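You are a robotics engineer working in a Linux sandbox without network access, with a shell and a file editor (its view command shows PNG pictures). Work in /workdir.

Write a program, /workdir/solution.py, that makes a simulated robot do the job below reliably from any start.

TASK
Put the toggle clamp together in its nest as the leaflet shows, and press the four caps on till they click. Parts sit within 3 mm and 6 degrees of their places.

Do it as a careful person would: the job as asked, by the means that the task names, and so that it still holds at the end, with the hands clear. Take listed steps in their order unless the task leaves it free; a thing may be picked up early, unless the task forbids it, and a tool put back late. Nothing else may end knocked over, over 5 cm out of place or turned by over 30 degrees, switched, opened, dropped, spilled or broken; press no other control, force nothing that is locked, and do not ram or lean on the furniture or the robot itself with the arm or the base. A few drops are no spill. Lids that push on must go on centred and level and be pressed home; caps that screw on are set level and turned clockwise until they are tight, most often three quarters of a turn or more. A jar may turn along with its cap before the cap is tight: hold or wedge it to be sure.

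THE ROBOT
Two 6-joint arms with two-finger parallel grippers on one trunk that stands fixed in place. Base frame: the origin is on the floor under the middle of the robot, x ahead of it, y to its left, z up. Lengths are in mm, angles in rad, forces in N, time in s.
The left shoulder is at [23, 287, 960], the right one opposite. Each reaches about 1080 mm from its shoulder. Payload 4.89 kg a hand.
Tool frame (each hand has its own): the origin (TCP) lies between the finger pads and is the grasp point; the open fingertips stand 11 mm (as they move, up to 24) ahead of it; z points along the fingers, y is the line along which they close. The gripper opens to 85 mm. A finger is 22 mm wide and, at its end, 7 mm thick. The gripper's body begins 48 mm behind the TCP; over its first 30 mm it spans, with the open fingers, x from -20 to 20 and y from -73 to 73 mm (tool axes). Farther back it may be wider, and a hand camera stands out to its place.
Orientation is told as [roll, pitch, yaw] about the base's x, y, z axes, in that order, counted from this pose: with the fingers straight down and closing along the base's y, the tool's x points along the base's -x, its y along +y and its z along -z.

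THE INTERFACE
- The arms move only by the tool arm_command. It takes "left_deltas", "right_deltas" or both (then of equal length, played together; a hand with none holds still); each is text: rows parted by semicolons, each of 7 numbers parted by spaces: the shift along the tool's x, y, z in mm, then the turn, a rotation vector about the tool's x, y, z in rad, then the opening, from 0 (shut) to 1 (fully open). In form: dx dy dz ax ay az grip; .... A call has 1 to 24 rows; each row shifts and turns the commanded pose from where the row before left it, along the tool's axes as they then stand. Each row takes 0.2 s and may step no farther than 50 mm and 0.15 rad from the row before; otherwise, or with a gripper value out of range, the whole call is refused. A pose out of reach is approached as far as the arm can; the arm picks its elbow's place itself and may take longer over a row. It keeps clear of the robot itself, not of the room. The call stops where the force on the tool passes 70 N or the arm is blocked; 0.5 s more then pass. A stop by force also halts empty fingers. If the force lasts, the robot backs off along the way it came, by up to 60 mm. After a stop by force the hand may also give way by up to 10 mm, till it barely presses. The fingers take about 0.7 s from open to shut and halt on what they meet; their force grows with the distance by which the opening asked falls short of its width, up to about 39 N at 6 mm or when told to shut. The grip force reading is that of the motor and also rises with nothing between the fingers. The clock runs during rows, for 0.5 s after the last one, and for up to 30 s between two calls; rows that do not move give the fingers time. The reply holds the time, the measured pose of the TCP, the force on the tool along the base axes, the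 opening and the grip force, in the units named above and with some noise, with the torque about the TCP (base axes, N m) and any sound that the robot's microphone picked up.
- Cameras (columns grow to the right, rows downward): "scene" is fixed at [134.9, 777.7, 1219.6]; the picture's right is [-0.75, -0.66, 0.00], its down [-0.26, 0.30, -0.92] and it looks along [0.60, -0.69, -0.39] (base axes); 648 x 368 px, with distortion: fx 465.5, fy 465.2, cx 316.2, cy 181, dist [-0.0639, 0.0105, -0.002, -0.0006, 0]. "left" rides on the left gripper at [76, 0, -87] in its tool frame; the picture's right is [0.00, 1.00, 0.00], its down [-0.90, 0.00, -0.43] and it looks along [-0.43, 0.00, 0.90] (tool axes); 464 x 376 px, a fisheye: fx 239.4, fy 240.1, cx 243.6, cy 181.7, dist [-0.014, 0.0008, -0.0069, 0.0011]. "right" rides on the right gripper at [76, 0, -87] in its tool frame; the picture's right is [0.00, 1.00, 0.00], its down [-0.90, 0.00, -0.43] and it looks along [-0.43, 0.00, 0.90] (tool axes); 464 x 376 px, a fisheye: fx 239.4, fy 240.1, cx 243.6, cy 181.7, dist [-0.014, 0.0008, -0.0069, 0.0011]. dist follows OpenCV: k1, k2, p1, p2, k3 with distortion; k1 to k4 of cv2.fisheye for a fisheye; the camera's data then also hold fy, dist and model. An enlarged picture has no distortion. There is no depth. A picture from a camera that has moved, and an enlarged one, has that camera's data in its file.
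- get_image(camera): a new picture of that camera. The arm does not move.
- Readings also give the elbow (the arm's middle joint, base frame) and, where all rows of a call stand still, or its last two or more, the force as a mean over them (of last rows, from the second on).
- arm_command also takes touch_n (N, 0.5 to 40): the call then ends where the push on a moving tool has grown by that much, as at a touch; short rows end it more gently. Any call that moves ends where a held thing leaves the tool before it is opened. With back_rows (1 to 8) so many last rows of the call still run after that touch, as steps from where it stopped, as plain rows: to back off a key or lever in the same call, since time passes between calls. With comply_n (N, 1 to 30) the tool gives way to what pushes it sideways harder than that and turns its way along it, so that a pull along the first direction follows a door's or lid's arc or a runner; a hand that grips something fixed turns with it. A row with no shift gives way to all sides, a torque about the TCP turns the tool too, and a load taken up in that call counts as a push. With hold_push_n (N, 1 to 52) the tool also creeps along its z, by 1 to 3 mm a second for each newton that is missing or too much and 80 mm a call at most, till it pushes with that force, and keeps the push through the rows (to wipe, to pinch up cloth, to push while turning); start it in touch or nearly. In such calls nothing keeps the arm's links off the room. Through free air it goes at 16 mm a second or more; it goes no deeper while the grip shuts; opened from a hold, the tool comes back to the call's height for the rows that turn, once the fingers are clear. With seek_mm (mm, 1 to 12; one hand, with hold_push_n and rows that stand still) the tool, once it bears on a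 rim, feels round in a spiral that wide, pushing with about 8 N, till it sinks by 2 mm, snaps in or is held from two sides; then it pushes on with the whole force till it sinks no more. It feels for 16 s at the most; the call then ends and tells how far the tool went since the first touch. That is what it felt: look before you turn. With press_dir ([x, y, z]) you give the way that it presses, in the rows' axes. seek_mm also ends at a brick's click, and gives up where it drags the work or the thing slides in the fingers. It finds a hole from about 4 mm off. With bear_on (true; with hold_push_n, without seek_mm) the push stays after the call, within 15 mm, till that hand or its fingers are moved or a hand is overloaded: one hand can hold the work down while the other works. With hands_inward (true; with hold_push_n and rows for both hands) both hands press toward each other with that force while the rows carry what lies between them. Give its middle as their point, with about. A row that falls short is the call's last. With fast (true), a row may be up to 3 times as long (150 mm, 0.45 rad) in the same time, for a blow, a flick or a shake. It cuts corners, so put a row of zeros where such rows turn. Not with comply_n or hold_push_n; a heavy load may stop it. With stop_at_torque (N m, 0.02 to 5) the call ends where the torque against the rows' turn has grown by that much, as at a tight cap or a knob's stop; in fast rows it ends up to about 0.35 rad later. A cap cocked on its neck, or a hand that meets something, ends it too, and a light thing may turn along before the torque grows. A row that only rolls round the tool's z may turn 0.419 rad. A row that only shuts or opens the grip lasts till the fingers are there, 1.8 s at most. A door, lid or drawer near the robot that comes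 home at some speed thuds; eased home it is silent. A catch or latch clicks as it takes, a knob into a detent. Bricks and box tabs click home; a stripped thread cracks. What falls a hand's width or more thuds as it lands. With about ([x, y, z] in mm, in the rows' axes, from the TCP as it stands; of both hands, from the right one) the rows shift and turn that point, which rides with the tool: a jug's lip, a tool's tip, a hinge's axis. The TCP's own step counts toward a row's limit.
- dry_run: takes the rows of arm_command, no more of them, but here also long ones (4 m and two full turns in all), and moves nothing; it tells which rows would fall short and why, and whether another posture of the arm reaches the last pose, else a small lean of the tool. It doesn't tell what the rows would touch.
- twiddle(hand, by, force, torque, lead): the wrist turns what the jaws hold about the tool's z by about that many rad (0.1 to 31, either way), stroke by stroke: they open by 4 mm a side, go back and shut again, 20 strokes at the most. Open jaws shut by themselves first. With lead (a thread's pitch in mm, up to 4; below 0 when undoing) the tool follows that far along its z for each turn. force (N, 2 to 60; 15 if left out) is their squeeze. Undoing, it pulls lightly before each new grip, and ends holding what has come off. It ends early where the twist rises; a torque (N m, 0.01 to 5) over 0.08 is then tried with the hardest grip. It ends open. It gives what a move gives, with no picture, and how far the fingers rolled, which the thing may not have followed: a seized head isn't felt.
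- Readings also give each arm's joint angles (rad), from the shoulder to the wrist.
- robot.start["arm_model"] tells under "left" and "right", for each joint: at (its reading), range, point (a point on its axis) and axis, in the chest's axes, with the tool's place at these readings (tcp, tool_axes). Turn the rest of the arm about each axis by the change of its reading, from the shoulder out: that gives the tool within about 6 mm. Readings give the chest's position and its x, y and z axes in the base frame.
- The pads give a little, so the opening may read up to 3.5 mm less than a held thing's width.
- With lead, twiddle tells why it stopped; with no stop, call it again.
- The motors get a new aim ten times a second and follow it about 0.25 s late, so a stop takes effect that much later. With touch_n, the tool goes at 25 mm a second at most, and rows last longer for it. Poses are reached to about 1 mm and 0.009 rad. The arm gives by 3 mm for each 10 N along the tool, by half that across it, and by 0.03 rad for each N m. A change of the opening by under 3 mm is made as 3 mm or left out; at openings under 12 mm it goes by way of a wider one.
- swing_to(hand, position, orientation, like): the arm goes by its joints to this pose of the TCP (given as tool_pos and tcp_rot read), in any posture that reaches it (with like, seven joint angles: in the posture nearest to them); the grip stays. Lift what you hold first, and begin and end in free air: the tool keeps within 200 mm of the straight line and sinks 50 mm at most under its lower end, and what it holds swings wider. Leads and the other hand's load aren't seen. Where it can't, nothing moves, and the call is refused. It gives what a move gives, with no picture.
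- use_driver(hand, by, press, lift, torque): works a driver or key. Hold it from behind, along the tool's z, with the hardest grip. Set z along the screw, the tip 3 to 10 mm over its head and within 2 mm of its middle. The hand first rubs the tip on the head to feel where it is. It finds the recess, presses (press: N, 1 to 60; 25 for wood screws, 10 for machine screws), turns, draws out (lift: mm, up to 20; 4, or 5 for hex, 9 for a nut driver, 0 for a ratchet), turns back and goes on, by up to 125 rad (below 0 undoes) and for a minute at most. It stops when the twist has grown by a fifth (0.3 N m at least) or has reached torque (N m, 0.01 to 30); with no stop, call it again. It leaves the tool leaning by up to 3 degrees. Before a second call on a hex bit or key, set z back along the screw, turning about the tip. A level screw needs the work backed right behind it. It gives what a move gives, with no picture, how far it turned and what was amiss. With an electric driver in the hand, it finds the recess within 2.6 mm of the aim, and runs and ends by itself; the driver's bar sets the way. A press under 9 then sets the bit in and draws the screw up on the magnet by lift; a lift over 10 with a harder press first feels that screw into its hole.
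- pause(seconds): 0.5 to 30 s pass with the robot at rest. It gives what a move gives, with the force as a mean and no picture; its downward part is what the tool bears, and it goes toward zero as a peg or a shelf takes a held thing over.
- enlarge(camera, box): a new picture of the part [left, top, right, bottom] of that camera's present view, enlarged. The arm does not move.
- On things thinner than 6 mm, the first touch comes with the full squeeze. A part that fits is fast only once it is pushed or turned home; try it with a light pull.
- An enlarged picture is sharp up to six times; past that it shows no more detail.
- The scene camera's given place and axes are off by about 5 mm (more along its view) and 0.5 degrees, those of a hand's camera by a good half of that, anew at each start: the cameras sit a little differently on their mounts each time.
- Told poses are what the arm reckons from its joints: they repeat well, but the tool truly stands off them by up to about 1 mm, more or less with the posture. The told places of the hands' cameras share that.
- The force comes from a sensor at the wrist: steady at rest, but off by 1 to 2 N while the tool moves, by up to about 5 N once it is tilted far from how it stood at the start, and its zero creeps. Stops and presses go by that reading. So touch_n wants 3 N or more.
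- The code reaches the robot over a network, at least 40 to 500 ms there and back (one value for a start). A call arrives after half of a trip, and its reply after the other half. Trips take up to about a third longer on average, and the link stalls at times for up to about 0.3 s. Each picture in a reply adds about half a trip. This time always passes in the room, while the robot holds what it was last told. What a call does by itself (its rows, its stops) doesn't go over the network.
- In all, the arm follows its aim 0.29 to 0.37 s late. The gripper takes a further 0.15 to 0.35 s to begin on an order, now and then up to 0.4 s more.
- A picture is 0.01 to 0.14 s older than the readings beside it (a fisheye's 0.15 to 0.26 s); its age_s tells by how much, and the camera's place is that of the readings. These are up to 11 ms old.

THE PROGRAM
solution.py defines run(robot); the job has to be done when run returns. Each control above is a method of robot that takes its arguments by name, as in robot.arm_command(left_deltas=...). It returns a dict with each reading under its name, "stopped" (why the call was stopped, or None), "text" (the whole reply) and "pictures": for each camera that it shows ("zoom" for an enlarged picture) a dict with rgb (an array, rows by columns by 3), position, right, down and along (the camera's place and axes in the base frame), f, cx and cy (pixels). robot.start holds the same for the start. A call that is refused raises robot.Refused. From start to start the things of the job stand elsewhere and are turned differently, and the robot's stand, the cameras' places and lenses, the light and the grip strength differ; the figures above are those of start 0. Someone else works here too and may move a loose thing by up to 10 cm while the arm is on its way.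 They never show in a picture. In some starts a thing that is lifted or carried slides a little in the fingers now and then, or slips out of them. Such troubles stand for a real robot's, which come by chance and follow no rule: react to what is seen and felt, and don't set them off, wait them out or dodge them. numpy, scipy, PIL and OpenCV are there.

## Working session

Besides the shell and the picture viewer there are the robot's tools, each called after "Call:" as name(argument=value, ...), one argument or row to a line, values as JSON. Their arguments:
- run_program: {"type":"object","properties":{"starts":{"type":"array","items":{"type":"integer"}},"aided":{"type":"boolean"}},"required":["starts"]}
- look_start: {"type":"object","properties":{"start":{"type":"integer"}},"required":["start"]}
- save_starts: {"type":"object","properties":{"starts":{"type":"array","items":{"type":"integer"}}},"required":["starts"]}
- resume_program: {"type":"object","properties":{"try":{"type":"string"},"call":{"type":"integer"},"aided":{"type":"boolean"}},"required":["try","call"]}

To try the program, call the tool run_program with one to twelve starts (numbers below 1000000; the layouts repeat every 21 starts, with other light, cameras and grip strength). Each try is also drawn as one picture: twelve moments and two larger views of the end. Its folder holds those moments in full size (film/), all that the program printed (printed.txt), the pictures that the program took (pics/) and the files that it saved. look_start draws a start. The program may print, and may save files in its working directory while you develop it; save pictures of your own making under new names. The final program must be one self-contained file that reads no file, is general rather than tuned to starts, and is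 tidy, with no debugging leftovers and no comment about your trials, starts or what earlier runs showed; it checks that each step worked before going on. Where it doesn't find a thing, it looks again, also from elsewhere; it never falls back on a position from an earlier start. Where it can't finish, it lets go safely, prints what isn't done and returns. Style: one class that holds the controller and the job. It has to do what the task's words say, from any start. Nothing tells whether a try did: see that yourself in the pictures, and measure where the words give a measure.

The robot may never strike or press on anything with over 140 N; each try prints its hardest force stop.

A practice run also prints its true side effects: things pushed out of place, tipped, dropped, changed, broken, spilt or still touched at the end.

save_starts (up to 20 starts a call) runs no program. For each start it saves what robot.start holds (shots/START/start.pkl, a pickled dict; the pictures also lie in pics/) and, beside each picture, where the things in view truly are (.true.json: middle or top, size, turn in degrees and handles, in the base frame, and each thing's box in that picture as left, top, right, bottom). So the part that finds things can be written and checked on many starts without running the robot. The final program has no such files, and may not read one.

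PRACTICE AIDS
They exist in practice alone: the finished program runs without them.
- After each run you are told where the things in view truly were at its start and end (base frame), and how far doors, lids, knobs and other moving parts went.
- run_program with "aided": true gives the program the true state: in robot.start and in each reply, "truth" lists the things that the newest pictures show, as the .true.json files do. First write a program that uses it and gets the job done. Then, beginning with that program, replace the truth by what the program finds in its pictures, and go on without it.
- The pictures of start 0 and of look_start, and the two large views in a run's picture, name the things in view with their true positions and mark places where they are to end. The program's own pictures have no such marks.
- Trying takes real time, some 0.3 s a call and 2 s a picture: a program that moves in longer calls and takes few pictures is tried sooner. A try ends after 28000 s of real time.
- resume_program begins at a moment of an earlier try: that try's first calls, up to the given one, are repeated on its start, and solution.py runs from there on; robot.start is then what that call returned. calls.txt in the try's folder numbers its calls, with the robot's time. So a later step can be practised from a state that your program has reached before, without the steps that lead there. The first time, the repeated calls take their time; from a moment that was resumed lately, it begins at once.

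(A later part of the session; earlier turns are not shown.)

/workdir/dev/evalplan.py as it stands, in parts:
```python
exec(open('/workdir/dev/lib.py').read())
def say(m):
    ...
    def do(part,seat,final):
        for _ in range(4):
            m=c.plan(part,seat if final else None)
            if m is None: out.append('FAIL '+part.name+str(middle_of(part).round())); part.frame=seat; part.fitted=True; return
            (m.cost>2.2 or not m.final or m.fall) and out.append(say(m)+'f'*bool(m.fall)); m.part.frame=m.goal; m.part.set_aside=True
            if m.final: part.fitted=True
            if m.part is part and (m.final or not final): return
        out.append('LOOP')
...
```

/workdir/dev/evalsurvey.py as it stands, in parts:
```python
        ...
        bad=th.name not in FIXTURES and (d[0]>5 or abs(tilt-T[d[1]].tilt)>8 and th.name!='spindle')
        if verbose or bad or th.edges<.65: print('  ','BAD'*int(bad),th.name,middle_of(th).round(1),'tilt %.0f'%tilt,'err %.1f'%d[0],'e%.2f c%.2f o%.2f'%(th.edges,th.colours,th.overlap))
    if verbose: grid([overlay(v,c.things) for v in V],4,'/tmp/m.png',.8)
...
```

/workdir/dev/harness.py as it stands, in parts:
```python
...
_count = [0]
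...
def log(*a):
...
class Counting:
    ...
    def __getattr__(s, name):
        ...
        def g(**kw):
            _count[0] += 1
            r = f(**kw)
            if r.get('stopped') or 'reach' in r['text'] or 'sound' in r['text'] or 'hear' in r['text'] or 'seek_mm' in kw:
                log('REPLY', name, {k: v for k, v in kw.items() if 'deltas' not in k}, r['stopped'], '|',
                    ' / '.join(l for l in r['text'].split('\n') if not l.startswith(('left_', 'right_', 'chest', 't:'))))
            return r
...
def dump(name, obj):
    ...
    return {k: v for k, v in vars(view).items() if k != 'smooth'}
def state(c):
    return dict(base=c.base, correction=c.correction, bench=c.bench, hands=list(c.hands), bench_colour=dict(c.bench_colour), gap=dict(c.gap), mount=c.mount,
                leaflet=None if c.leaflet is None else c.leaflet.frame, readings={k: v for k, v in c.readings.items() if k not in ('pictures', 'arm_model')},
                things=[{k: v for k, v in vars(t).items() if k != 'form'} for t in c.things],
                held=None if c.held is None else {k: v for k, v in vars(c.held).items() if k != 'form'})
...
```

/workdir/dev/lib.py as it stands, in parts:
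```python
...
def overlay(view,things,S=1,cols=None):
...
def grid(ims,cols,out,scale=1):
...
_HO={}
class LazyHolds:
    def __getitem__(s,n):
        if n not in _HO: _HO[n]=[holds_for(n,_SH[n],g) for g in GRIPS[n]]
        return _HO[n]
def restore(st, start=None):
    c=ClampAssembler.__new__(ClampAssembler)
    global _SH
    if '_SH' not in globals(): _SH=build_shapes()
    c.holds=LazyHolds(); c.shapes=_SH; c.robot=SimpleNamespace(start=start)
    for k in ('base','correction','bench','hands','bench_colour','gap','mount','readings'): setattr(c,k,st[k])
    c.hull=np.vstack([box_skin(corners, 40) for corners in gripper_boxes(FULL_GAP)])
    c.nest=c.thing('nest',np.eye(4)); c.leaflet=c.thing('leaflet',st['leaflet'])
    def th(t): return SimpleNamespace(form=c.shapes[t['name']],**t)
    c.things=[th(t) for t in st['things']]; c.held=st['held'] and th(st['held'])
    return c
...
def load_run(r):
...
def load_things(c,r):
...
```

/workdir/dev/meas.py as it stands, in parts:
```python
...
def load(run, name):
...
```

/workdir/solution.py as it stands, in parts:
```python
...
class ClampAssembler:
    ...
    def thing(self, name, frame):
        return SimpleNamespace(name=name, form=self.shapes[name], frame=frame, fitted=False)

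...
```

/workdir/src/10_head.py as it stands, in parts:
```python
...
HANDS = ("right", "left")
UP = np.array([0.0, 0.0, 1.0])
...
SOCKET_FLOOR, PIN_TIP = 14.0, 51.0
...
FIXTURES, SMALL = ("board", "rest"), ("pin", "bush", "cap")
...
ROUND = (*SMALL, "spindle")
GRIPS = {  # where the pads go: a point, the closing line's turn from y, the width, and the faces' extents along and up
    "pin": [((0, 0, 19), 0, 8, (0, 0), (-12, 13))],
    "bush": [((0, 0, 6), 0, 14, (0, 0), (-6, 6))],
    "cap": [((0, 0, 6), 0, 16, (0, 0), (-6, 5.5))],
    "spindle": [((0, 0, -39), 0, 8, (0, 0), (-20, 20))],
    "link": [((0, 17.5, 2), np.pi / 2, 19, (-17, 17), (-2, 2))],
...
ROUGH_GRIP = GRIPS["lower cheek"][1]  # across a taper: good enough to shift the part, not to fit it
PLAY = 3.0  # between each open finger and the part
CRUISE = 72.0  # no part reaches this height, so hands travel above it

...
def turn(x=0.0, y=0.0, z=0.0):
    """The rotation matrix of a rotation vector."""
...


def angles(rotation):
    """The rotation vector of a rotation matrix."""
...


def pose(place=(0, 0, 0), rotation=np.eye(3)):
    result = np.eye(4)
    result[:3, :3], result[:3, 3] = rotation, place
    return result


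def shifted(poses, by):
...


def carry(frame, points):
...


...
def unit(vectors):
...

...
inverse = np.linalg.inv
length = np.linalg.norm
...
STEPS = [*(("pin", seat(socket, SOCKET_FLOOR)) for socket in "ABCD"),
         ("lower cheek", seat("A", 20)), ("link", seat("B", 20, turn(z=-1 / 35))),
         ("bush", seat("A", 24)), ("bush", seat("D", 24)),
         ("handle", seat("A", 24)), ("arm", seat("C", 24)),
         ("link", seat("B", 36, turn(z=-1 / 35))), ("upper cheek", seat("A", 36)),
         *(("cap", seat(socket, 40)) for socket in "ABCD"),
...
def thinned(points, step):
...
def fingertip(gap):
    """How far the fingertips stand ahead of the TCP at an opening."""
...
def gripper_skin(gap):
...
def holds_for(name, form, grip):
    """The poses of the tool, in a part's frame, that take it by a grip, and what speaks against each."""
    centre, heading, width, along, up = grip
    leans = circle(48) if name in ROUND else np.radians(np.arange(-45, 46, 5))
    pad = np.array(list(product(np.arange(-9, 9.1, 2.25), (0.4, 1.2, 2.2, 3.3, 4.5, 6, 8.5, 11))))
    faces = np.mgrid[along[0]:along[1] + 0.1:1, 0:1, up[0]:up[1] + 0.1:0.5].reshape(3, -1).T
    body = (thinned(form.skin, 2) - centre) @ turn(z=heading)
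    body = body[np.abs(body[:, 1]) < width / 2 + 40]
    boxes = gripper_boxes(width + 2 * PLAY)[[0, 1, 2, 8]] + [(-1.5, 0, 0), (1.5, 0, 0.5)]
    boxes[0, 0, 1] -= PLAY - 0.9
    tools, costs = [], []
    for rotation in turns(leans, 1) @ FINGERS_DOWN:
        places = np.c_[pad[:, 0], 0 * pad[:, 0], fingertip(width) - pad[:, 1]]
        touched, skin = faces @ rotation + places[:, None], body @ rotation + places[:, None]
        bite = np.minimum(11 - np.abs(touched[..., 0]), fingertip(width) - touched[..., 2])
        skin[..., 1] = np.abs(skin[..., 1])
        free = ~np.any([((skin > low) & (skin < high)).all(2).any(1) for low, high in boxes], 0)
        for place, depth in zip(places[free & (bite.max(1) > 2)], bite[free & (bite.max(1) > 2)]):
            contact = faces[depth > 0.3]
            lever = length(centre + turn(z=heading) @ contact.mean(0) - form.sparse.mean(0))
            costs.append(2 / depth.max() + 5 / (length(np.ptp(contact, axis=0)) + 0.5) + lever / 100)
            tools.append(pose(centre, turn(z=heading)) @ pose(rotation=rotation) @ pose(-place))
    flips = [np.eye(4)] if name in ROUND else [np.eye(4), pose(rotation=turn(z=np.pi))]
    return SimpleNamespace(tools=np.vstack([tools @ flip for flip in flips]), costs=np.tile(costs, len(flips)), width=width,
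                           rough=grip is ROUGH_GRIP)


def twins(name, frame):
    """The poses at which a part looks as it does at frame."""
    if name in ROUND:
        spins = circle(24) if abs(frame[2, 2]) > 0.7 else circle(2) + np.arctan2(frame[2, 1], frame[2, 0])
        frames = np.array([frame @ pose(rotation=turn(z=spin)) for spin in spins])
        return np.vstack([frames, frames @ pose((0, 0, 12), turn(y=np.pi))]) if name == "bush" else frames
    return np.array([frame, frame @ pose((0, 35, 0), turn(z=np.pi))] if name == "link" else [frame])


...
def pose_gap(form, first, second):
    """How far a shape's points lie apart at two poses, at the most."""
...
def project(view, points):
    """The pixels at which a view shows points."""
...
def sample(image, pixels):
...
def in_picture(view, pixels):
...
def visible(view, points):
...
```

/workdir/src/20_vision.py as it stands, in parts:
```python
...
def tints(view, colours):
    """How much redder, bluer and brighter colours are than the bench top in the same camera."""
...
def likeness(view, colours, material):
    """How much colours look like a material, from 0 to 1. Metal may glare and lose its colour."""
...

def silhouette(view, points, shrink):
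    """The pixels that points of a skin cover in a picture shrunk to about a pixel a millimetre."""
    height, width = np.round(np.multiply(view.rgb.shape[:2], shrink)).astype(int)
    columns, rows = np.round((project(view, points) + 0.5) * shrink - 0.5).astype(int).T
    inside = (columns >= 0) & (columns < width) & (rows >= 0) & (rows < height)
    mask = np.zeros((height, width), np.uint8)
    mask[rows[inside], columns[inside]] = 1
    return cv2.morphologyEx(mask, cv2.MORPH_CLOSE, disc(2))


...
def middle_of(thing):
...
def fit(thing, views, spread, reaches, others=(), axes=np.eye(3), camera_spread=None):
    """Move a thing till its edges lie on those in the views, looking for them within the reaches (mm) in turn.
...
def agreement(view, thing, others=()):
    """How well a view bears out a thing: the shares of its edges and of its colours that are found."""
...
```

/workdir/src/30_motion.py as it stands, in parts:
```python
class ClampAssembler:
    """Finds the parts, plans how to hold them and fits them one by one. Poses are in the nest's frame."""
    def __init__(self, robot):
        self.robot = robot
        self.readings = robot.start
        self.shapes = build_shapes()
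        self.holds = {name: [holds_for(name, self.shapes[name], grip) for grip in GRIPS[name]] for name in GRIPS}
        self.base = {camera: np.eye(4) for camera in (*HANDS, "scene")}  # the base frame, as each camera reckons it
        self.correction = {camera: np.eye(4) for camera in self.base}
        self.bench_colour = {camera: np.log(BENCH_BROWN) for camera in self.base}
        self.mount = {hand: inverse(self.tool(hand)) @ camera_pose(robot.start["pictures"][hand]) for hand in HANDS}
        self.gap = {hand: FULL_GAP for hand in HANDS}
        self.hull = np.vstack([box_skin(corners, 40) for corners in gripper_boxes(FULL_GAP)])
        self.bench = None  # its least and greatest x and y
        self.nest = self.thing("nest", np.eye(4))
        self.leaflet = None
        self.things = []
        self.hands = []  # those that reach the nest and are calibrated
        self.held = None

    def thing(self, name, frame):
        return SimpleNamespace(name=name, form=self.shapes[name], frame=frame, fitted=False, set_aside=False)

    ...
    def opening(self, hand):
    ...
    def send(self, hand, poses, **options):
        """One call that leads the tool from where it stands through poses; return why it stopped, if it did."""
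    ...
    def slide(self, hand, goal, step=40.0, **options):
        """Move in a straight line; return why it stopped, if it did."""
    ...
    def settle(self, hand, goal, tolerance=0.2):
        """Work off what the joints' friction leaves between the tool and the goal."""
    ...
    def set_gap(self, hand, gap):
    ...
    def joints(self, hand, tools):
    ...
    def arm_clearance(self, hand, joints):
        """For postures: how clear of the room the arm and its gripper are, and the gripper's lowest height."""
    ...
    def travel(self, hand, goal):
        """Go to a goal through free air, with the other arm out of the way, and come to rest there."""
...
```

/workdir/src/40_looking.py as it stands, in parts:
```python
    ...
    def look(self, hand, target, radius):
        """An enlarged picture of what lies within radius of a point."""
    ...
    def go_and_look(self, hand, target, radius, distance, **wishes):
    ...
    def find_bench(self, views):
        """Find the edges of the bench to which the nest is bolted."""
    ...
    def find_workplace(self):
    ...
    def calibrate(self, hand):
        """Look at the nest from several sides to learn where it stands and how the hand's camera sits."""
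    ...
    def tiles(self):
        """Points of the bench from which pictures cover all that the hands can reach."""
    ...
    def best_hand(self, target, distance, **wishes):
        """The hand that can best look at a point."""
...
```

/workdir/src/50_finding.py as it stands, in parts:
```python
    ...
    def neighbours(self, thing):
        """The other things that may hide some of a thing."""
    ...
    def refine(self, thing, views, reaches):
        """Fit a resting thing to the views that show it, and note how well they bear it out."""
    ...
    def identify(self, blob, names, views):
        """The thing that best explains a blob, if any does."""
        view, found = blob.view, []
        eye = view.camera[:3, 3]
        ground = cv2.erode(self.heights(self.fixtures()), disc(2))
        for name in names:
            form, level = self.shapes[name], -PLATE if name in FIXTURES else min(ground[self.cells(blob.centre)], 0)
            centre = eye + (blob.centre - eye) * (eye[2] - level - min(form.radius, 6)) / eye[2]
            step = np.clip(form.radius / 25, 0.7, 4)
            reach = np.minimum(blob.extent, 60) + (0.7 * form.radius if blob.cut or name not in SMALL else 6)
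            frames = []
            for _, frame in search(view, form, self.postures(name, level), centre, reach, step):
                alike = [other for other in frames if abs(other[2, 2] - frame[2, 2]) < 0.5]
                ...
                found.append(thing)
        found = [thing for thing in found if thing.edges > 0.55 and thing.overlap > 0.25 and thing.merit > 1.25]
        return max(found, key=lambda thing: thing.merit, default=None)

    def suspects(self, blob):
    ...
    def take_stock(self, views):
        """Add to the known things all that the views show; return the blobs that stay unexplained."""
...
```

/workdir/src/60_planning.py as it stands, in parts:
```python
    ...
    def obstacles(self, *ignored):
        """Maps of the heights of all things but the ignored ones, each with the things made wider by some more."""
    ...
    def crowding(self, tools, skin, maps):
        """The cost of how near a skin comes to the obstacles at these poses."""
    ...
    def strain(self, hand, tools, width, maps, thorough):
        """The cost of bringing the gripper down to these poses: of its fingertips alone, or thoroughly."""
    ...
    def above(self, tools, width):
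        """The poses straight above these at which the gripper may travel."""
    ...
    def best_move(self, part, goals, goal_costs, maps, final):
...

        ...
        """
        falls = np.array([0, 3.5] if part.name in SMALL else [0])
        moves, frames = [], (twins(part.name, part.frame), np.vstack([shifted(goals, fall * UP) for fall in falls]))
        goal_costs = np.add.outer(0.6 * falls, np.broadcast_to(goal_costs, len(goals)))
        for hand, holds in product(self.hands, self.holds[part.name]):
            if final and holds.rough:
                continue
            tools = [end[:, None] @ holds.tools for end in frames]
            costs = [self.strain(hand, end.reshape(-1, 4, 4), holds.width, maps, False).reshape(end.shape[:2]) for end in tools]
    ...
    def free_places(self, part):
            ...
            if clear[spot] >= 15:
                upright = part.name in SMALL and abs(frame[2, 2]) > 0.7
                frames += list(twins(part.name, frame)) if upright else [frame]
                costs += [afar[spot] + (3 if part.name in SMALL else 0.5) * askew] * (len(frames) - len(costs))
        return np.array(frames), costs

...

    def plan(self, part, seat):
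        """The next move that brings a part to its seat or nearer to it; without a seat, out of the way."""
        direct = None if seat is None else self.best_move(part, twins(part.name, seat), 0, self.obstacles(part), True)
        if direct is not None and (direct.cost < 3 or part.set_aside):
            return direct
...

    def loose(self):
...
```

View /tmp/m.png

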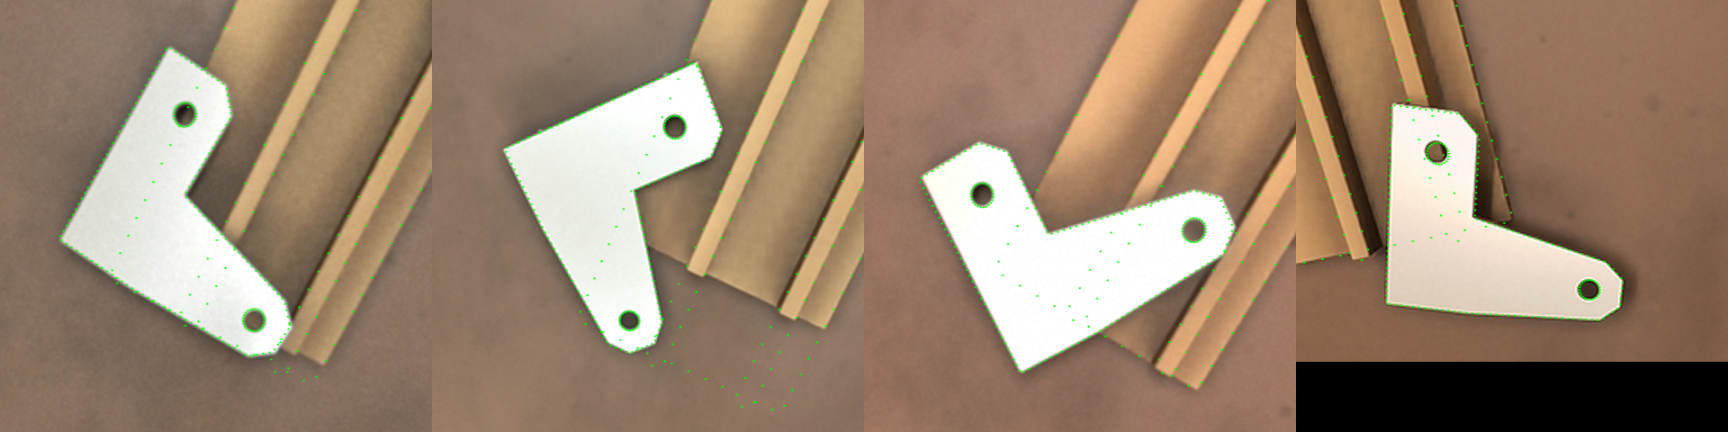

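```bash
cd /workdir; export OMP_NUM_THREADS=1 OPENBLAS_NUM_THREADS=1; python - <<'EOF'
p='src/10_head.py'; s=open(p).read()
old=s[s.index("GRIPS = {"):s.index("PLAY = 3.0")]
s=s.replace(old,'''GRIPS = {  # a point between the pads, the turn that lays y along the closing line, the width, the faces' extents in x and z
    "pin": [((0, 0, 19), (0, 0, 0), 8, (0, 0), (-12, 13))],
    "bush": [((0, 0, 6), (0, 0, 0), 14, (0, 0), (-6, 6))],
    "cap": [((0, 0, 6), (0, 0, 0), 16, (0, 0), (-6, 5.5))],
    "spindle": [((0, 0, -39), (0, 0, 0), 8, (0, 0), (-20, 20))],
    "link": [((0, 17.5, 2), (0, 0, np.pi / 2), 19, (-17, 17), (-2, 2))],
    "lower cheek": [((9, -1.5, 2), (0, 0, 0), 35, (-18, 16), (-2, 2))],
    "upper cheek": [((32, -17, 12), (0, 0, 0), 4, (-30, 30), (-8, 7))],
    "arm": [((x, -1.7, 6), (0, 0, 0), 22.5, (-20, 20), (-6, 6)) for x in (30, 72, 95)],
    "handle": [((-66, 33, 6), (0, 0, 0), 22, (-20, 12), (-7, 7)),
               ((-0.2, 7, 6), (0, 0, np.pi / 2), 23.7, (-12, 13), (-6, 6))],
}
ROUGH_GRIPS = {  # good enough to shift a part, not to fit it
    "bush": [((0, 0, 6), (np.pi / 2, 0, 0), 12, (-5, 5), (-5, 5))],
    "cap": [((0, 0, 6.5), (np.pi / 2, 0, 0), 13, (-2, 2), (-2, 2))],
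    "lower cheek": [((47, 31, 2), (0, 0, 1.5), 41.5, (-11, 6), (-2, 2)),
                    *(((9, -1.5, 2), (bank, 0, 0), 37, (-18, 16), (-5, -1)) for bank in (-0.2, 0.2))],
}
''')
s=s.replace("centre, heading, width, along, up = grip\n","centre, axes, width, along, up = grip[0], turn(*grip[1]), *grip[2:]\n")
s=s.replace("@ turn(z=heading)\n","@ axes\n").replace("centre + turn(z=heading) @ contact","centre + axes @ contact").replace("pose(centre, turn(z=heading)) @ pose(rotation=rotation) @","pose(centre, axes @ rotation) @")
s=s.replace(''', width=width,
                           rough=grip is ROUGH_GRIP)''',''', width=width)''')
open(p,'w').write(s)
p='src/30_motion.py'; s=open(p).read()
s=s.replace('''        self.holds = {name: [holds_for(name, self.shapes[name], grip) for grip in GRIPS[name]] for name in GRIPS}
''','''        self.holds, self.rough_holds = (
            {name: [holds_for(name, self.shapes[name], grip) for grip in table.get(name, ())] for name in GRIPS}
            for table in (GRIPS, ROUGH_GRIPS))
''')
open(p,'w').write(s)
p='src/60_planning.py'; s=open(p).read()
s=s.replace('''        for hand, holds in product(self.hands, self.holds[part.name]):
            if final and holds.rough:
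                continue
''','''        for hand, holds in product(self.hands, self.holds[part.name] + ([] if final else self.rough_holds[part.name])):
''')
s=s.replace("falls = np.array([0, 3.5] if part.name in SMALL else [0])","falls = np.array([0, 3, 6] if part.name in (\"bush\", \"cap\") else [0])").replace("0.6 * falls","0.25 * falls")
open(p,'w').write(s)
p='src/50_finding.py'; s=open(p).read()
s=s.replace('''        found = [thing for thing in found if thing.edges > 0.55''','''        found = [thing for thing in found if thing.edges > 0.55''')
s=s.replace('''        return max(found, key=lambda thing: thing.merit, default=None)
''','''        best = max(found, key=lambda thing: thing.merit, default=None)
        if best is not None and best.name == "rest":
            shifts = [self.thing("rest", best.frame @ pose((x, 0, 0))) for x in range(-80, 81, 4)]
            showing = [view for view in views if visible(view, carry(best.frame, best.form.sparse)).mean() > 0.1]
            best.frame = max(shifts, key=lambda rest: np.sum([agreement(view, rest) for view in showing])).frame
            self.refine(best, views, (5, 3, 2))
        return best
''')
open(p,'w').write(s)
p='dev/lib.py'; s=open(p).read()
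s=s.replace('''_HO={}
class LazyHolds:
    def __getitem__(s,n):
        if n not in _HO: _HO[n]=[holds_for(n,_SH[n],g) for g in GRIPS[n]]
        return _HO[n]''','''class LazyHolds(dict):
    def __init__(s,table): s.table=table
    def __missing__(s,n):
        s[n]=[holds_for(n,_SH[n],g) for g in s.table.get(n,())]
        return s[n]
_HO=LazyHolds(GRIPS),LazyHolds(ROUGH_GRIPS)''').replace("c.holds=LazyHolds();","c.holds,c.rough_holds=_HO;")
open(p,'w').write(s)
p='dev/evalsurvey.py'; s=open(p).read()
s=s.replace("if verbose or bad or","if th.name=='rest' or verbose or bad or")
open(p,'w').write(s)
EOF
(python dev/evalplan.py 0 2 16 15 9 ; python dev/evalsurvey.py 1 4) > /tmp/a.txt 2>&1 &  cd /workdir; OMP_NUM_THREADS=1 python dev/evalsurvey.py 14 16 6 > /tmp/b.txt 2>&1; wait; cat /tmp/a.txt /tmp/b.txt | cut -c1-220
```

```text
0 44s handl*R 1.0(10/10) | cap*R 8.4(53/38)f | cap*L 3.7(52/38)f
2 20s bushR 4.4(30/60)f
16 57s cap*R 0.9(0/0) | cap*R 1.0(0/0) | FAIL lower cheek[-393.  134.    9.] | bush*R 8.3(45/45)f | bushL 4.1(23/68)f | bushR 4.3(52/38)f
15 35s bush*L 0.8(0/0) | bush*R 1.4(0/0) | pinR 3.8(28/68) | lower*L 1.2(7/11)
9 20s cap*L 2.1(8/8) | lower*L 1.8(17/21)
[-583. -220.  617.  480.] [0.46, 0.71, 0.82] start 1 59s count errors {} riddles 27 [(813, -336, 58), (624, -231, 89), (343, -394, 73), (819, 137, 210), (746, 150, 209), (518, 211, 289)]
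    rest [-293.1   83.     3.8] tilt 0 err 0.0 e0.74 c0.62 o0.57
    link [338.7  90.   11.3] tilt 0 err 2.3 e0.58 c0.75 o0.65
   BAD cap [459.5  18.8  -1.5] tilt 0 err 273.6 e0.76 c0.85 o0.85
[-583. -221.  617.  479.] [1.0, 0.85, 0.68, 0.34] start 4 56s count errors {} riddles 29 [(931, -265, 115), (433, 146, 159), (1576, -260, 47), (1511, -421, 64), (717, -270, 33), (586, -382, 28), (358, -250, 51), (1187, -
    rest [-434.4   49.4    4.2] tilt 0 err 0.0 e0.64 c0.57 o0.58
   BAD cap [ 131.4 -130.2   -1.5] tilt 0 err 55.9 e0.75 c0.82 o0.78
[-590. -219.  610.  481.] [0.55, 1.0, 1.0] start 14 48s count errors {} riddles 12 [(424, -260, 119), (387, -320, 78), (580, -399, 84), (353, -207, 79)]
    rest [-317.3  109.1    4.1] tilt 0 err 0.0 e0.72 c0.58 o0.59
   BAD lower cheek [-425.7  151.7   -9.1] tilt 7 err 6.3 e1.00 c0.99 o0.73
   BAD cap [319.8 247.   -1.5] tilt 0 err 196.0 e0.87 c0.93 o0.81
[-584. -220.  616.  480.] [1.0, 0.98, 0.5] start 16 45s count errors {'upper cheek': -1, 'lower cheek': 1} riddles 20 [(418, -248, 114), (315, -382, 136), (431, -334, 78), (326, 422, 113)]
    rest [-308.7  106.8    4.1] tilt 0 err 0.0 e0.69 c0.53 o0.52
   BAD lower cheek [-248.4  102.5   10. ] tilt 2 err 147.7 e0.89 c0.85 o0.82
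   BAD cap [ 16.5 137.1  -1.5] tilt 0 err 141.1 e1.00 c0.94 o0.91
[-590. -218.  610.  482.] [0.52, 1.0, 0.86] start 6 53s count errors {'upper cheek': 1, 'lower cheek': -1} riddles 19 [(1002, -360, 66), (622, -282, 118), (1210, -365, 63)]
    rest [-331.4   99.     4. ] tilt 0 err 0.0 e0.82 c0.66 o0.55
   BAD upper cheek [-403.7  183.3    5.9] tilt 1 err 152.8 e0.89 c0.94 o0.90
   BAD bush [ 17.2 191.8  -2. ] tilt 0 err 112.7 e0.94 c0.35 o0.85
```

```bash
cd /workdir; export OMP_NUM_THREADS=1 OPENBLAS_NUM_THREADS=1; cat > /tmp/t.py <<'EOF'
exec(open('/workdir/dev/lib.py').read())
ims=[];l=[]
for s,r in ((4,'008'),(14,'007'),(1,'007'),(16,'008')):
    c,vs=load_run(f'{r}_start{s}'); load_things(c,f'{r}_start{s}'); V=vs[-10:]
    t=[t for t in c.things if t.name=='rest'][0]
    v=max(V,key=lambda v:visible(v,carry(t.frame,t.form.sparse)).mean())
    ims.append(overlay(v,[t])); 
    w,co,b=tints(v,v.smooth)
    l.append(np.uint8(np.dstack([likeness(v,v.smooth,'wood')*255,np.clip(128+w*400,0,255),np.clip(128+co*400,0,255)])))
grid(ims+l,4,'/tmp/m.png',.9)
EOF
python /tmp/t.py
```

```text
(no output)
```

View /tmp/m.png

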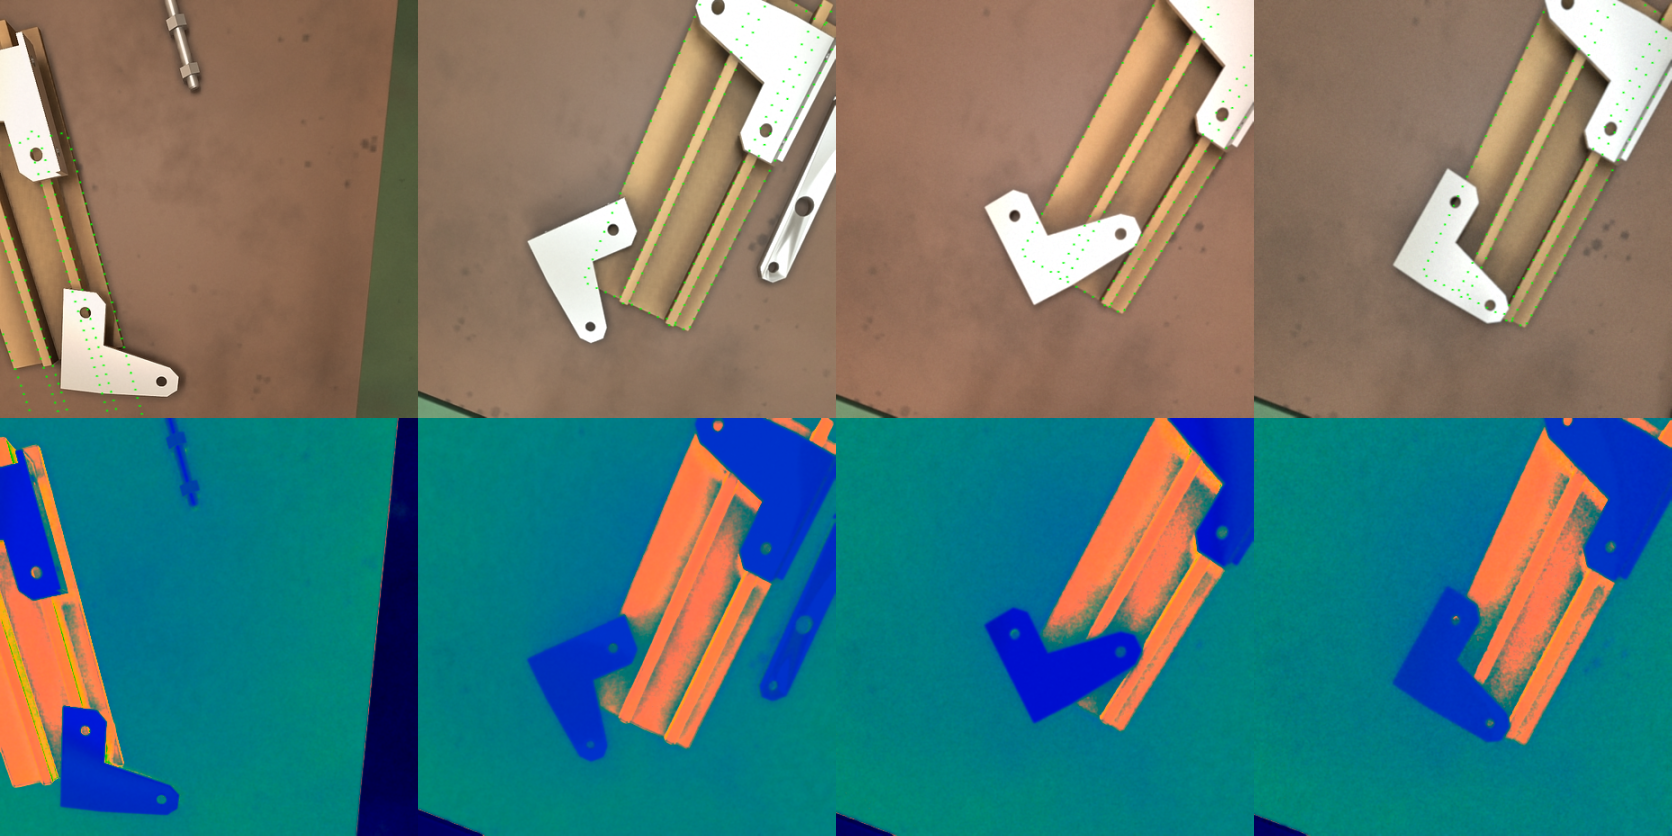

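```bash
cd /workdir; export OMP_NUM_THREADS=1 OPENBLAS_NUM_THREADS=1; python - <<'EOF'
p='src/50_finding.py'; s=open(p).read()
old=s[s.index('''        if best is not None and best.name == "rest":'''):s.index("        return best\n\n    def suspects")]
s=s.replace(old,'''        if best is not None and best.name == "rest":
            best.frame = max((best.frame @ pose((x, 0, 0)) for x in range(-90, 91, 3)),
                             key=lambda frame: sum(woodiness(view, carry(frame, best.form.sparse[::5])) for view in views))
            self.refine(best, views, (5, 3, 2))
''')
open(p,'w').write(s)
p='src/20_vision.py'; s=open(p).read()
s=s.replace('''def silhouette(''','''def woodiness(view, points):
    """How many more of the points a view shows as wood than as bench top."""
    pixels = project(view, points)
    colours = sample(view.smooth, pixels[None])[0]
    return (likeness(view, colours, "wood") - likeness(view, colours, "bench"))[in_picture(view, pixels)].sum()


def silhouette(''')
open(p,'w').write(s)
p='src/60_planning.py'; s=open(p).read()
s=s.replace('''                upright = part.name in SMALL and abs(frame[2, 2]) > 0.7
                frames += list(twins(part.name, frame)) if upright else [frame]
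''','''                frames += list(twins(part.name, frame))
''')
open(p,'w').write(s)
EOF
cat > /tmp/t.py <<'EOF'
exec(open('/workdir/dev/lib.py').read())
s=16;r='008'
c,vs=load_run(f'{r}_start{s}'); load_things(c,f'{r}_start{s}'); V=vs[-10:]
t=min([t for t in c.things if 'cheek' in t.name],key=lambda t:t.frame[0,3])
maps=c.obstacles(t)
for H in c.holds[t.name]+c.rough_holds[t.name]:
    tools=t.frame@H.tools
    j,e=c.joints('left',tools); j2,e2=c.joints('left',c.above(tools,H.width))
    cr=c.crowding(tools,gripper_skin(H.width+6),maps)
    print(len(tools),'ik',e.sum(),(e&e2).sum(),'free',np.isfinite(cr).sum(),'both',(e&e2&np.isfinite(cr)).sum(), 'strain',np.isfinite(c.strain('left',tools,H.width,maps,True)).sum(), 'max elbow among free',j[np.isfinite(cr),2].max(initial=0))
EOF
python dev/evalsurvey.py 4 14 16 | grep -E "start|rest" | cut -c1-120; python /tmp/t.py
```

```text
[-583. -221.  617.  479.] [1.0, 0.87, 0.68, 0.35] start 4 58s count errors {'upper cheek': -1, 'lower cheek': 1} riddles
    rest [-367.7   62.7    4.2] tilt 0 err 0.0 e0.70 c0.59 o0.58
[-590. -219.  610.  481.] [0.55, 1.0, 1.0] start 14 40s count errors {} riddles 12 [(424, -260, 119), (387, -320, 78), (
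    rest [-317.3  109.1    4.1] tilt 0 err 0.0 e0.72 c0.58 o0.59
[-584. -220.  616.  480.] [1.0, 1.0, 0.51] start 16 39s count errors {'upper cheek': -1, 'lower cheek': 1} riddles 20 [(
    rest [-308.7  106.8    4.1] tilt 0 err 0.0 e0.69 c0.53 o0.52
1936 ik 0 0 free 1063 both 0 strain 0 max elbow among free 0.0
1990 ik 1208 1128 free 214 both 38 strain 0 max elbow among free 0.9643628574612839
1442 ik 1384 1286 free 0 both 0 strain 0 max elbow among free 0.0
1042 ik 0 0 free 862 both 0 strain 0 max elbow among free 0.0
```

```bash
cd /workdir; export OMP_NUM_THREADS=1 OPENBLAS_NUM_THREADS=1; cat >> /tmp/t.py <<'EOF'
H=c.rough_holds[t.name][0]; tools=t.frame@H.tools
j,e=c.joints('left',tools); j2,e2=c.joints('left',c.above(tools,H.width))
cr=c.crowding(tools,gripper_skin(H.width+6),maps); ok=e&e2&np.isfinite(cr)
print(c.crowding(tools[ok],gripper_skin(H.width),maps)); print(c.arm_clearance('left',j[ok])[0]); print(np.degrees(np.arccos(-tools[ok,2,2])).round()); print(j[ok][::6]); print(H.costs[ok])
print(carry(tools[ok][0],[(x,y,fingertip(41)) for x in (-11,11) for y in (-24,24)]))
EOF
python /tmp/t.py
```

```text
1936 ik 0 0 free 1063 both 0 strain 0 max elbow among free 0.0
1990 ik 1208 1128 free 214 both 38 strain 0 max elbow among free 0.9643628574612839
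1442 ik 1384 1286 free 0 both 0 strain 0 max elbow among free 0.0
1042 ik 0 0 free 862 both 0 strain 0 max elbow among free 0.0
[inf inf inf inf inf inf inf inf inf inf inf inf inf inf inf inf inf inf inf inf inf inf inf inf inf inf inf inf inf inf inf inf inf inf inf inf inf inf]
[126.92 127.14 127.36 127.58 127.79 128.01 128.23 128.22 128.24 128.26 128.29 128.31 128.33 128.35 128.37 128.39 128.4  128.22 127.02 126.92 127.14 127.36 127.58 127.79 128.01 128.23 128.22 128.24
 128.26 128.29 128.31 128.33 128.35 128.37 128.39 128.4  128.22 127.02]
[6. 6. 6. 6. 6. 6. 6. 1. 1. 1. 1. 1. 1. 1. 1. 1. 5. 5. 9. 6. 6. 6. 6. 6. 6. 6. 1. 1. 1. 1. 1. 1. 1. 1. 1. 5. 5. 9.]
[[ 0.11  1.22  0.52 -0.1   0.02  2.79]
 [ 0.11  1.17  0.64 -0.09  0.02  2.78]
 [ 0.12  1.11  0.76 -0.01 -0.01  2.78]
 [ 0.13  1.04  0.96  0.15 -0.07  2.77]
 [ 0.11  1.17  0.62 -0.09  0.02 -0.36]
 [ 0.12  1.12  0.75 -0.01 -0.01 -0.36]
 [ 0.12  1.08  0.85  0.07 -0.04 -0.37]]
[1.28 1.22 1.24 1.29 1.34 1.47 1.6  1.45 1.33 1.23 1.16 1.15 1.19 1.25 1.37 1.49 1.62 1.39 1.78 1.28 1.22 1.24 1.29 1.34 1.47 1.6  1.45 1.33 1.23 1.16 1.15 1.19 1.25 1.37 1.49 1.62 1.39 1.78]
[[-439.37  137.64   15.99]
 [-392.85  125.84   16.57]
 [-433.96  158.86   13.87]
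 [-387.44  147.06   14.45]]
```

```bash
cd /workdir; export OMP_NUM_THREADS=1 OPENBLAS_NUM_THREADS=1; python - <<'EOF'
p='src/60_planning.py'; s=open(p).read()
s=s.replace("def plan(self, part, seat):","def plan(self, part, seat, choosy=True):").replace("(direct.cost < 3 or part.set_aside)","(direct.cost < 3 or not choosy)")
open(p,'w').write(s)
p='src/30_motion.py'; s=open(p).read()
s=s.replace(", fitted=False, set_aside=False)",", fitted=False)")
s=s.replace("        self.held = None\n","        self.held = None\n        self.lost = []  # places where a part went missing\n")
open(p,'w').write(s)
p='dev/evalplan.py'; s=open(p).read()
s=s.replace("seat if final else None)","seat if final else None,_==0)")
open(p,'w').write(s)
EOF
cat >> src/50_finding.py <<'EOF'

    def forget(self, thing):
        self.things = [other for other in self.things if other is not thing]

    def review(self, views):
        """Bring the stock up to date with what the views show."""
        doubted = []
        for thing in [thing for thing in self.things if not thing.fitted]:
            points = carry(thing.frame, thinned(thing.form.sparse, 5))
            if max(visible(view, points).mean() for view in views) > (0.3 if thing.name in FIXTURES else 0.85):
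                self.refine(thing, views, (3, 2, 1.4, 1, 0.7))
                if thing.name not in FIXTURES and (thing.edges < 0.8 or thing.colours < 0.3 or "cheek" in thing.name):
                    doubted.append(thing)
        for thing in doubted:
            self.forget(thing)
        self.take_stock(views)
        for thing in doubted:
            taken = any(length(middle_of(other) - middle_of(thing)) < 0.8 * thing.form.radius for other in self.loose())
            if thing.edges > 0.55 and thing.colours > 0.3 and not taken:
                self.things.append(thing)
            elif not taken:
                self.lost.append(middle_of(thing))

    def overlook(self, point, sight=-UP):
        wishes = {"aside": (0.14,), "sight": sight}
        return self.go_and_look(self.best_hand(point, 380, **wishes), point, 150, 380, **wishes)

    def survey(self, sight=-UP):
        """Look over the whole bench."""
        views = [self.overlook(tile, sight) for tile in self.tiles()]
        self.find_bench(views)
        fit(self.leaflet, views, (10, 10, 1, 0.02, 0.02, 0.05), (14, 8, 4, 2))
        self.review(views)

    def inspect(self, part, hand):
        """Look closely at a part and around it; a cheek also from its tip's side, where its flange shows."""
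        sights = [-UP] + [unit(-UP - 0.7 * part.frame[:3, 1])] * ("cheek" in part.name)
        radius = part.form.radius
        views = [self.go_and_look(hand, middle_of(part), radius + 28, 170 + radius, sight=sight) for sight in sights]
        self.review(views)
        return views

    def look_for(self, name):
        """Find a part that is not in the stock: among its like, where one went missing, then all over the bench."""
        def found():
            return any(thing.name == name for thing in self.loose())
        for cheek in [thing for thing in self.loose() if "cheek" in thing.name and "cheek" in name]:
            if not found():
                self.inspect(cheek, self.best_hand(middle_of(cheek), 240))
        while self.lost and not found():
            self.review([self.overlook(self.lost.pop())])
        for x, y in ((0, 0), (0.3, 0.4), (-0.4, 0.2)):
            if not found():
                self.survey(unit(np.array([x, y, -1])))
        if not found():
            raise RuntimeError(f"no {name} is to be seen")
EOF
cat > src/70_job.py <<'EOF'

    # ------------------------------------------------------------ handling

    def gripping(self, hand):
        """Whether the fingers still stand as far apart as the held part is wide."""
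        return max(0.4, self.held.width - 4.5) < self.opening(hand) < self.held.width + 4

    def withdraw(self, hand, width):
        """Rise from among the parts, at first along the fingers' faces."""
        tool = self.tool(hand)
        top = self.above(tool, width)
        if self.held is not None:
            top = self.above_with_load(tool)
        start = shifted(tool, 12 * along_pads(tool))
        top[:2, 3] = start[:2, 3]
        path = [*np.linspace(tool, start, 4)[1:], *np.linspace(start, top, int(length(top - start) / 20) + 2)[1:]]
        return self.send(hand, path)

    def above_with_load(self, tool):
        lowest = carry(tool @ self.held.in_hand, self.held.form.sparse)[:, 2].min()
        return max(self.above(tool, self.held.width), shifted(tool, (CRUISE - lowest) * UP), key=lambda frame: frame[2, 3])

    def pick(self, move, views):
        """Take a part and lift it; return whether the hand has it."""
        hand, part = move.hand, move.part
        part.frame = move.source
        grasp = part.frame @ move.hold
        near = shifted(grasp, 10 * along_pads(grasp))
        self.gap[hand] = move.width + 2 * PLAY
        self.travel(hand, shifted(self.above(grasp, move.width), (near - grasp)[:3, 3] * (1, 1, 0)))
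        stopped = self.slide(hand, near, 5, touch_n=TOUCH)
        if not stopped:
            view = self.look(hand, middle_of(part), min(part.form.radius + 10, 70))
            before = part.frame
            self.pinpoint(part, [*views, view])
            edges, colours = agreement(view, part, self.neighbours(part))
            log("pinpoint", part.name, (inverse(before) @ part.frame)[:3, 3], np.degrees(angles((inverse(before) @ part.frame)[:3, :3])), "agree %.2f %.2f" % (edges, colours), "at", part.frame[:3, 3])
            stopped = edges < 0.45 or colours < 0.2 or pose_gap(part.form, before, part.frame) > 6
        if not stopped:
            grasp = part.frame @ move.hold
            self.settle(hand, shifted(grasp, 5 * along_pads(grasp)), 0.6)
            if self.slide(hand, grasp, 1.5, touch_n=TOUCH):
                stopped = (self.tool(hand) - grasp)[2, 3] > 1.5
                self.slide(hand, shifted(self.tool(hand), 0.7 * UP))
            else:
                self.settle(hand, grasp, 0.4)
        if not stopped:
            part.in_hand, part.width = inverse(self.tool(hand)) @ part.frame, move.width
            part.in_hand[1, 3] = inverse(move.hold)[1, 3]
            self.held = part
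            self.set_gap(hand, 0)
            log("closed", self.opening(hand), self.readings[f"{hand}_wrist_force"], "off", (inverse(grasp) @ self.tool(hand))[:3, 3])
            if self.gripping(hand):
                self.forget(part)
                self.withdraw(hand, move.width)
                log("lifted", self.opening(hand), self.readings[f"{hand}_wrist_force"])
                return self.kept(hand)
            self.release(hand)
        self.withdraw(hand, move.width)
        return False

    def pinpoint(self, part, views):
        """Fit a part to close views from two sides, which also tell its height."""
        tilt = 0.1 if part.name == "lower cheek" else 0.002 if part.name in SMALL else 0.015
        fit(part, views, (2, 2, 3 if part.name == "lower cheek" else 1, tilt, tilt, 0.05), (2, 1.4, 1, 0.7, 0.5, 0.4),
            self.neighbours(part))

    def kept(self, hand):
        """Whether the hand still has its part; if not, note where to look for it."""
        if not self.gripping(hand):
            self.lost.append(self.tool(hand)[:3, 3] * (1, 1, 0))
            self.held = None
        return self.held is not None

    def release(self, hand):
        self.set_gap(hand, self.held.width + 2 * PLAY)
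        self.held = None

    def check_hold(self, hand):
        """See how the part sits in the fingers."""
        part, tool = self.held, self.tool(hand)
        part.frame = before = tool @ part.in_hand
        view = self.look(hand, middle_of(part), min(part.form.radius + 30, 80))
        fit(part, [view], (1.5, 0.3, 1.5, 0.02, 0.05, 0.015), (2.5, 1.8, 1.2, 0.8, 0.6, 0.4), axes=tool[:3, :3])
        nest = self.thing("nest", np.eye(4))
        fit(nest, [view], (1, 1, 1, 1e-4, 1e-4, 0.003), (1.2, 0.8, 0.6, 0.4), [part, *self.neighbours(self.nest)[1:]])
        c = carry(inverse(part.in_hand), (0, 0, 10))
        log("in hand", tool[:3, :3].T @ (carry(part.frame, c) - carry(before, c)), np.degrees(tool[:3, :3].T @ angles(part.frame[:3, :3] @ before[:3, :3].T)),
            "agree %.2f %.2f" % agreement(view, part), "nest", carry(nest.frame, (25, 35, 20)) - (25, 35, 20))
        part.in_hand = inverse(tool) @ part.frame

    def deliver(self, move):
        """Carry the held part to its goal and set it down; return whether it got there."""
        hand, part, goal = move.hand, self.held, shifted(move.goal, move.fall * UP)
        entry = (20 if part.name == "pin" else 36 if part.name == "spindle" else PIN_TIP) if move.final else goal[2, 3]
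        entry = max(entry + 4 * (part.name == "spindle") - goal[2, 3], 0)
        self.travel(hand, self.above_with_load(goal @ inverse(part.in_hand)))
        if not self.kept(hand):
            return False
        self.slide(hand, shifted(goal @ inverse(part.in_hand), (entry + 8) * UP), 5, touch_n=TOUCH)
        if not self.kept(hand):
            return False
        self.check_hold(hand)
        tool = goal @ inverse(part.in_hand)
        self.settle(hand, shifted(tool, (entry + 2) * UP))
        log("hover", (self.tool(hand) - tool)[:3, 3], self.readings[f"{hand}_wrist_force"])
        stopped = self.slide(hand, shifted(tool, -1.0 * UP), 1.2, touch_n=6)
        log("down", stopped, (self.tool(hand) - tool)[:3, 3], self.readings[f"{hand}_wrist_force"])
        if move.final and part.name == "cap":
            down = self.tool(hand)[:3, :3].T @ -UP
            self.send(hand, [self.tool(hand)] * 12, hold_push_n=32, press_dir=[float(x) for x in down])
            log("pressed", (self.tool(hand) - tool)[:3, 3], self.readings[f"{hand}_wrist_force"])
            self.slide(hand, shifted(self.tool(hand), 0.3 * UP))
        elif move.final and (self.tool(hand) - tool)[2, 3] > 2:
            down = self.tool(hand)[:3, :3].T @ -UP
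            self.send(hand, [self.tool(hand)] * 4, hold_push_n=10, seek_mm=3, press_dir=[float(x) for x in down])
            log("sought", (self.tool(hand) - tool)[:3, 3], self.readings[f"{hand}_wrist_force"])
        self.release(hand)
        self.withdraw(hand, move.width)
        part.frame, part.fitted = move.goal, move.final
        self.things.append(part)
        if move.final:
            view = self.go_and_look(hand, middle_of(part), max(part.form.radius + 15, 60), 200, sight=unit(np.array([0, 0.5, -1])))
            seen = self.thing(part.name, part.frame)
            fit(seen, [view], (1, 1, 1, 0.02, 0.02, 0.02), (2, 1.4, 1, 0.7, 0.5), self.neighbours(part))
            log("seated", part.name, middle_of(seen) - middle_of(part), np.degrees(angles(seen.frame[:3, :3] @ part.frame[:3, :3].T)), "agree %.2f %.2f" % agreement(view, seen, self.neighbours(part)))
        return True

    # ------------------------------------------------------------ the job

    def bring(self, wanted, name, seat):
        """Take one of the wanted parts to a seat or, without a seat, out of the way."""
        inspected, detours = None, 0
        for _ in range(24):
            if seat is not None and not wanted():
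                self.look_for(name)
            if not wanted():
                return
            moves = (self.plan(part, seat, detours == 0) for part in wanted())
            move = next((move for move in moves if move is not None), None)
            part = wanted()[0] if move is None else move.part
            hand = self.best_hand(middle_of(part), 200) if move is None else move.hand
            if inspected is None or inspected.hand != hand or length(inspected.point - middle_of(part)) > 15:
                inspected = SimpleNamespace(hand=hand, point=middle_of(part), views=self.inspect(part, hand))
                continue
            if move is None:
                break
            log("MOVE", part.name, hand, "final" * move.final, "cost %.1f" % move.cost, "fall", move.fall, "from", middle_of(part), "tilts",
                [round(np.degrees(np.arccos(-(f @ move.hold)[2, 2]))) for f in (move.source, move.goal)])
            views, inspected = inspected.views, None
            if self.pick(move, views) and self.deliver(move):
                if move.final:
                    return
                detours += 1
        raise RuntimeError(f"the {name} could not be moved")

    def nearest(self, name):
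        return sorted((thing for thing in self.loose() if thing.name == name), key=lambda thing: length(middle_of(thing)))

    def in_the_way(self):
        """The loose parts, other than pins, that lie where the clamp is to be."""
        return [thing for thing in self.loose() if thing.name != "pin" and
                (np.abs(carry(thing.frame, thing.form.sparse)[:, :2] - (5, 30)) < (150, 65)).all(1).any()]

    def prepare(self):
        self.find_workplace()
        for hand in HANDS:
            self.calibrate(hand)
        if not self.hands:
            raise RuntimeError("no hand has a clear view of the nest")
        self.survey()

    def assemble(self):
        for name, seat in STEPS[sum(thing.fitted for thing in self.things):]:
            self.bring(self.in_the_way, "part that lies in the nest", None)
            self.bring(lambda: self.nearest(name), name, seat)
EOF
python - <<'EOF'
p='/workdir/src/10_head.py'; s=open(p).read()
s=s.replace('''CRUISE = 72.0''','''TOUCH = 4.0  # N
CRUISE = 72.0''')
s=s.replace('''def twins(''','''def along_pads(tool):
    """The steepest way up that keeps to the plane of the finger pads."""
    return unit(UP - tool[2, 1] * tool[:3, 1])


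def twins(''')
open(p,'w').write(s)
p='/workdir/dev/harness.py'; s=open(p).read()
old=s[s.index("            if r.get('stopped')"):s.index("            return r\n")]
s=s.replace(old,'''            extra = [l for l in r['text'].split('\\n') if l.strip() and not l.startswith(('left_', 'right_', 'chest', 't:'))] if name == 'arm_command' else []
            if r.get('stopped') or extra:
                log('   REPLY', {k: v for k, v in kw.items() if 'deltas' not in k and k != 'press_dir'}, '|', ' / '.join(extra)[:400])
''')
s=s.replace("bench=c.bench,","bench=c.bench, lost=list(c.lost), start_pictures=c.robot.start['pictures'] if full else None,").replace("def state(c):","def state(c, full=False):")
s+='''_bring = ClampAssembler.bring
def _logged_bring(self, wanted, name, seat):
    if seat is not None:
        dump('s%04d' % _count[0], state(self, True)); log('STEP', name, seat[:3, 3])
    return _bring(self, wanted, name, seat)
ClampAssembler.bring = _logged_bring
def revive(robot, path, count):
    st = pickle.load(open(path, 'rb'))
    r = Counting(robot); r.start = dict(robot.start, pictures=st['start_pictures'])
    c = ClampAssembler(r); _count[0] = count
    for k in ('base', 'correction', 'bench', 'hands', 'bench_colour', 'gap', 'mount', 'lost'): setattr(c, k, st[k])
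    c.readings = {**st['readings'], **{k: v for k, v in robot.start.items() if k.startswith(('left_', 'right_'))}}
    c.leaflet = c.thing('leaflet', st['leaflet'])
    c.things = [SimpleNamespace(form=c.shapes[t['name']], **t) for t in st['things']]
    return c
'''
open(p,'w').write(s)
EOF
cat > dev/full.py <<'EOF'
def run(robot):
    c = ClampAssembler(Counting(robot))
    try:
        c.prepare()
        log('stock', [(t.name, *middle_of(t).round().astype(int).tolist()) for t in c.things])
        c.assemble()
    except Exception:
        log(traceback.format_exc()); print(traceback.format_exc()[-300:])
    dump('final', state(c, True))
EOF
dev/build.sh full
```

```text
1538 solution.py
```

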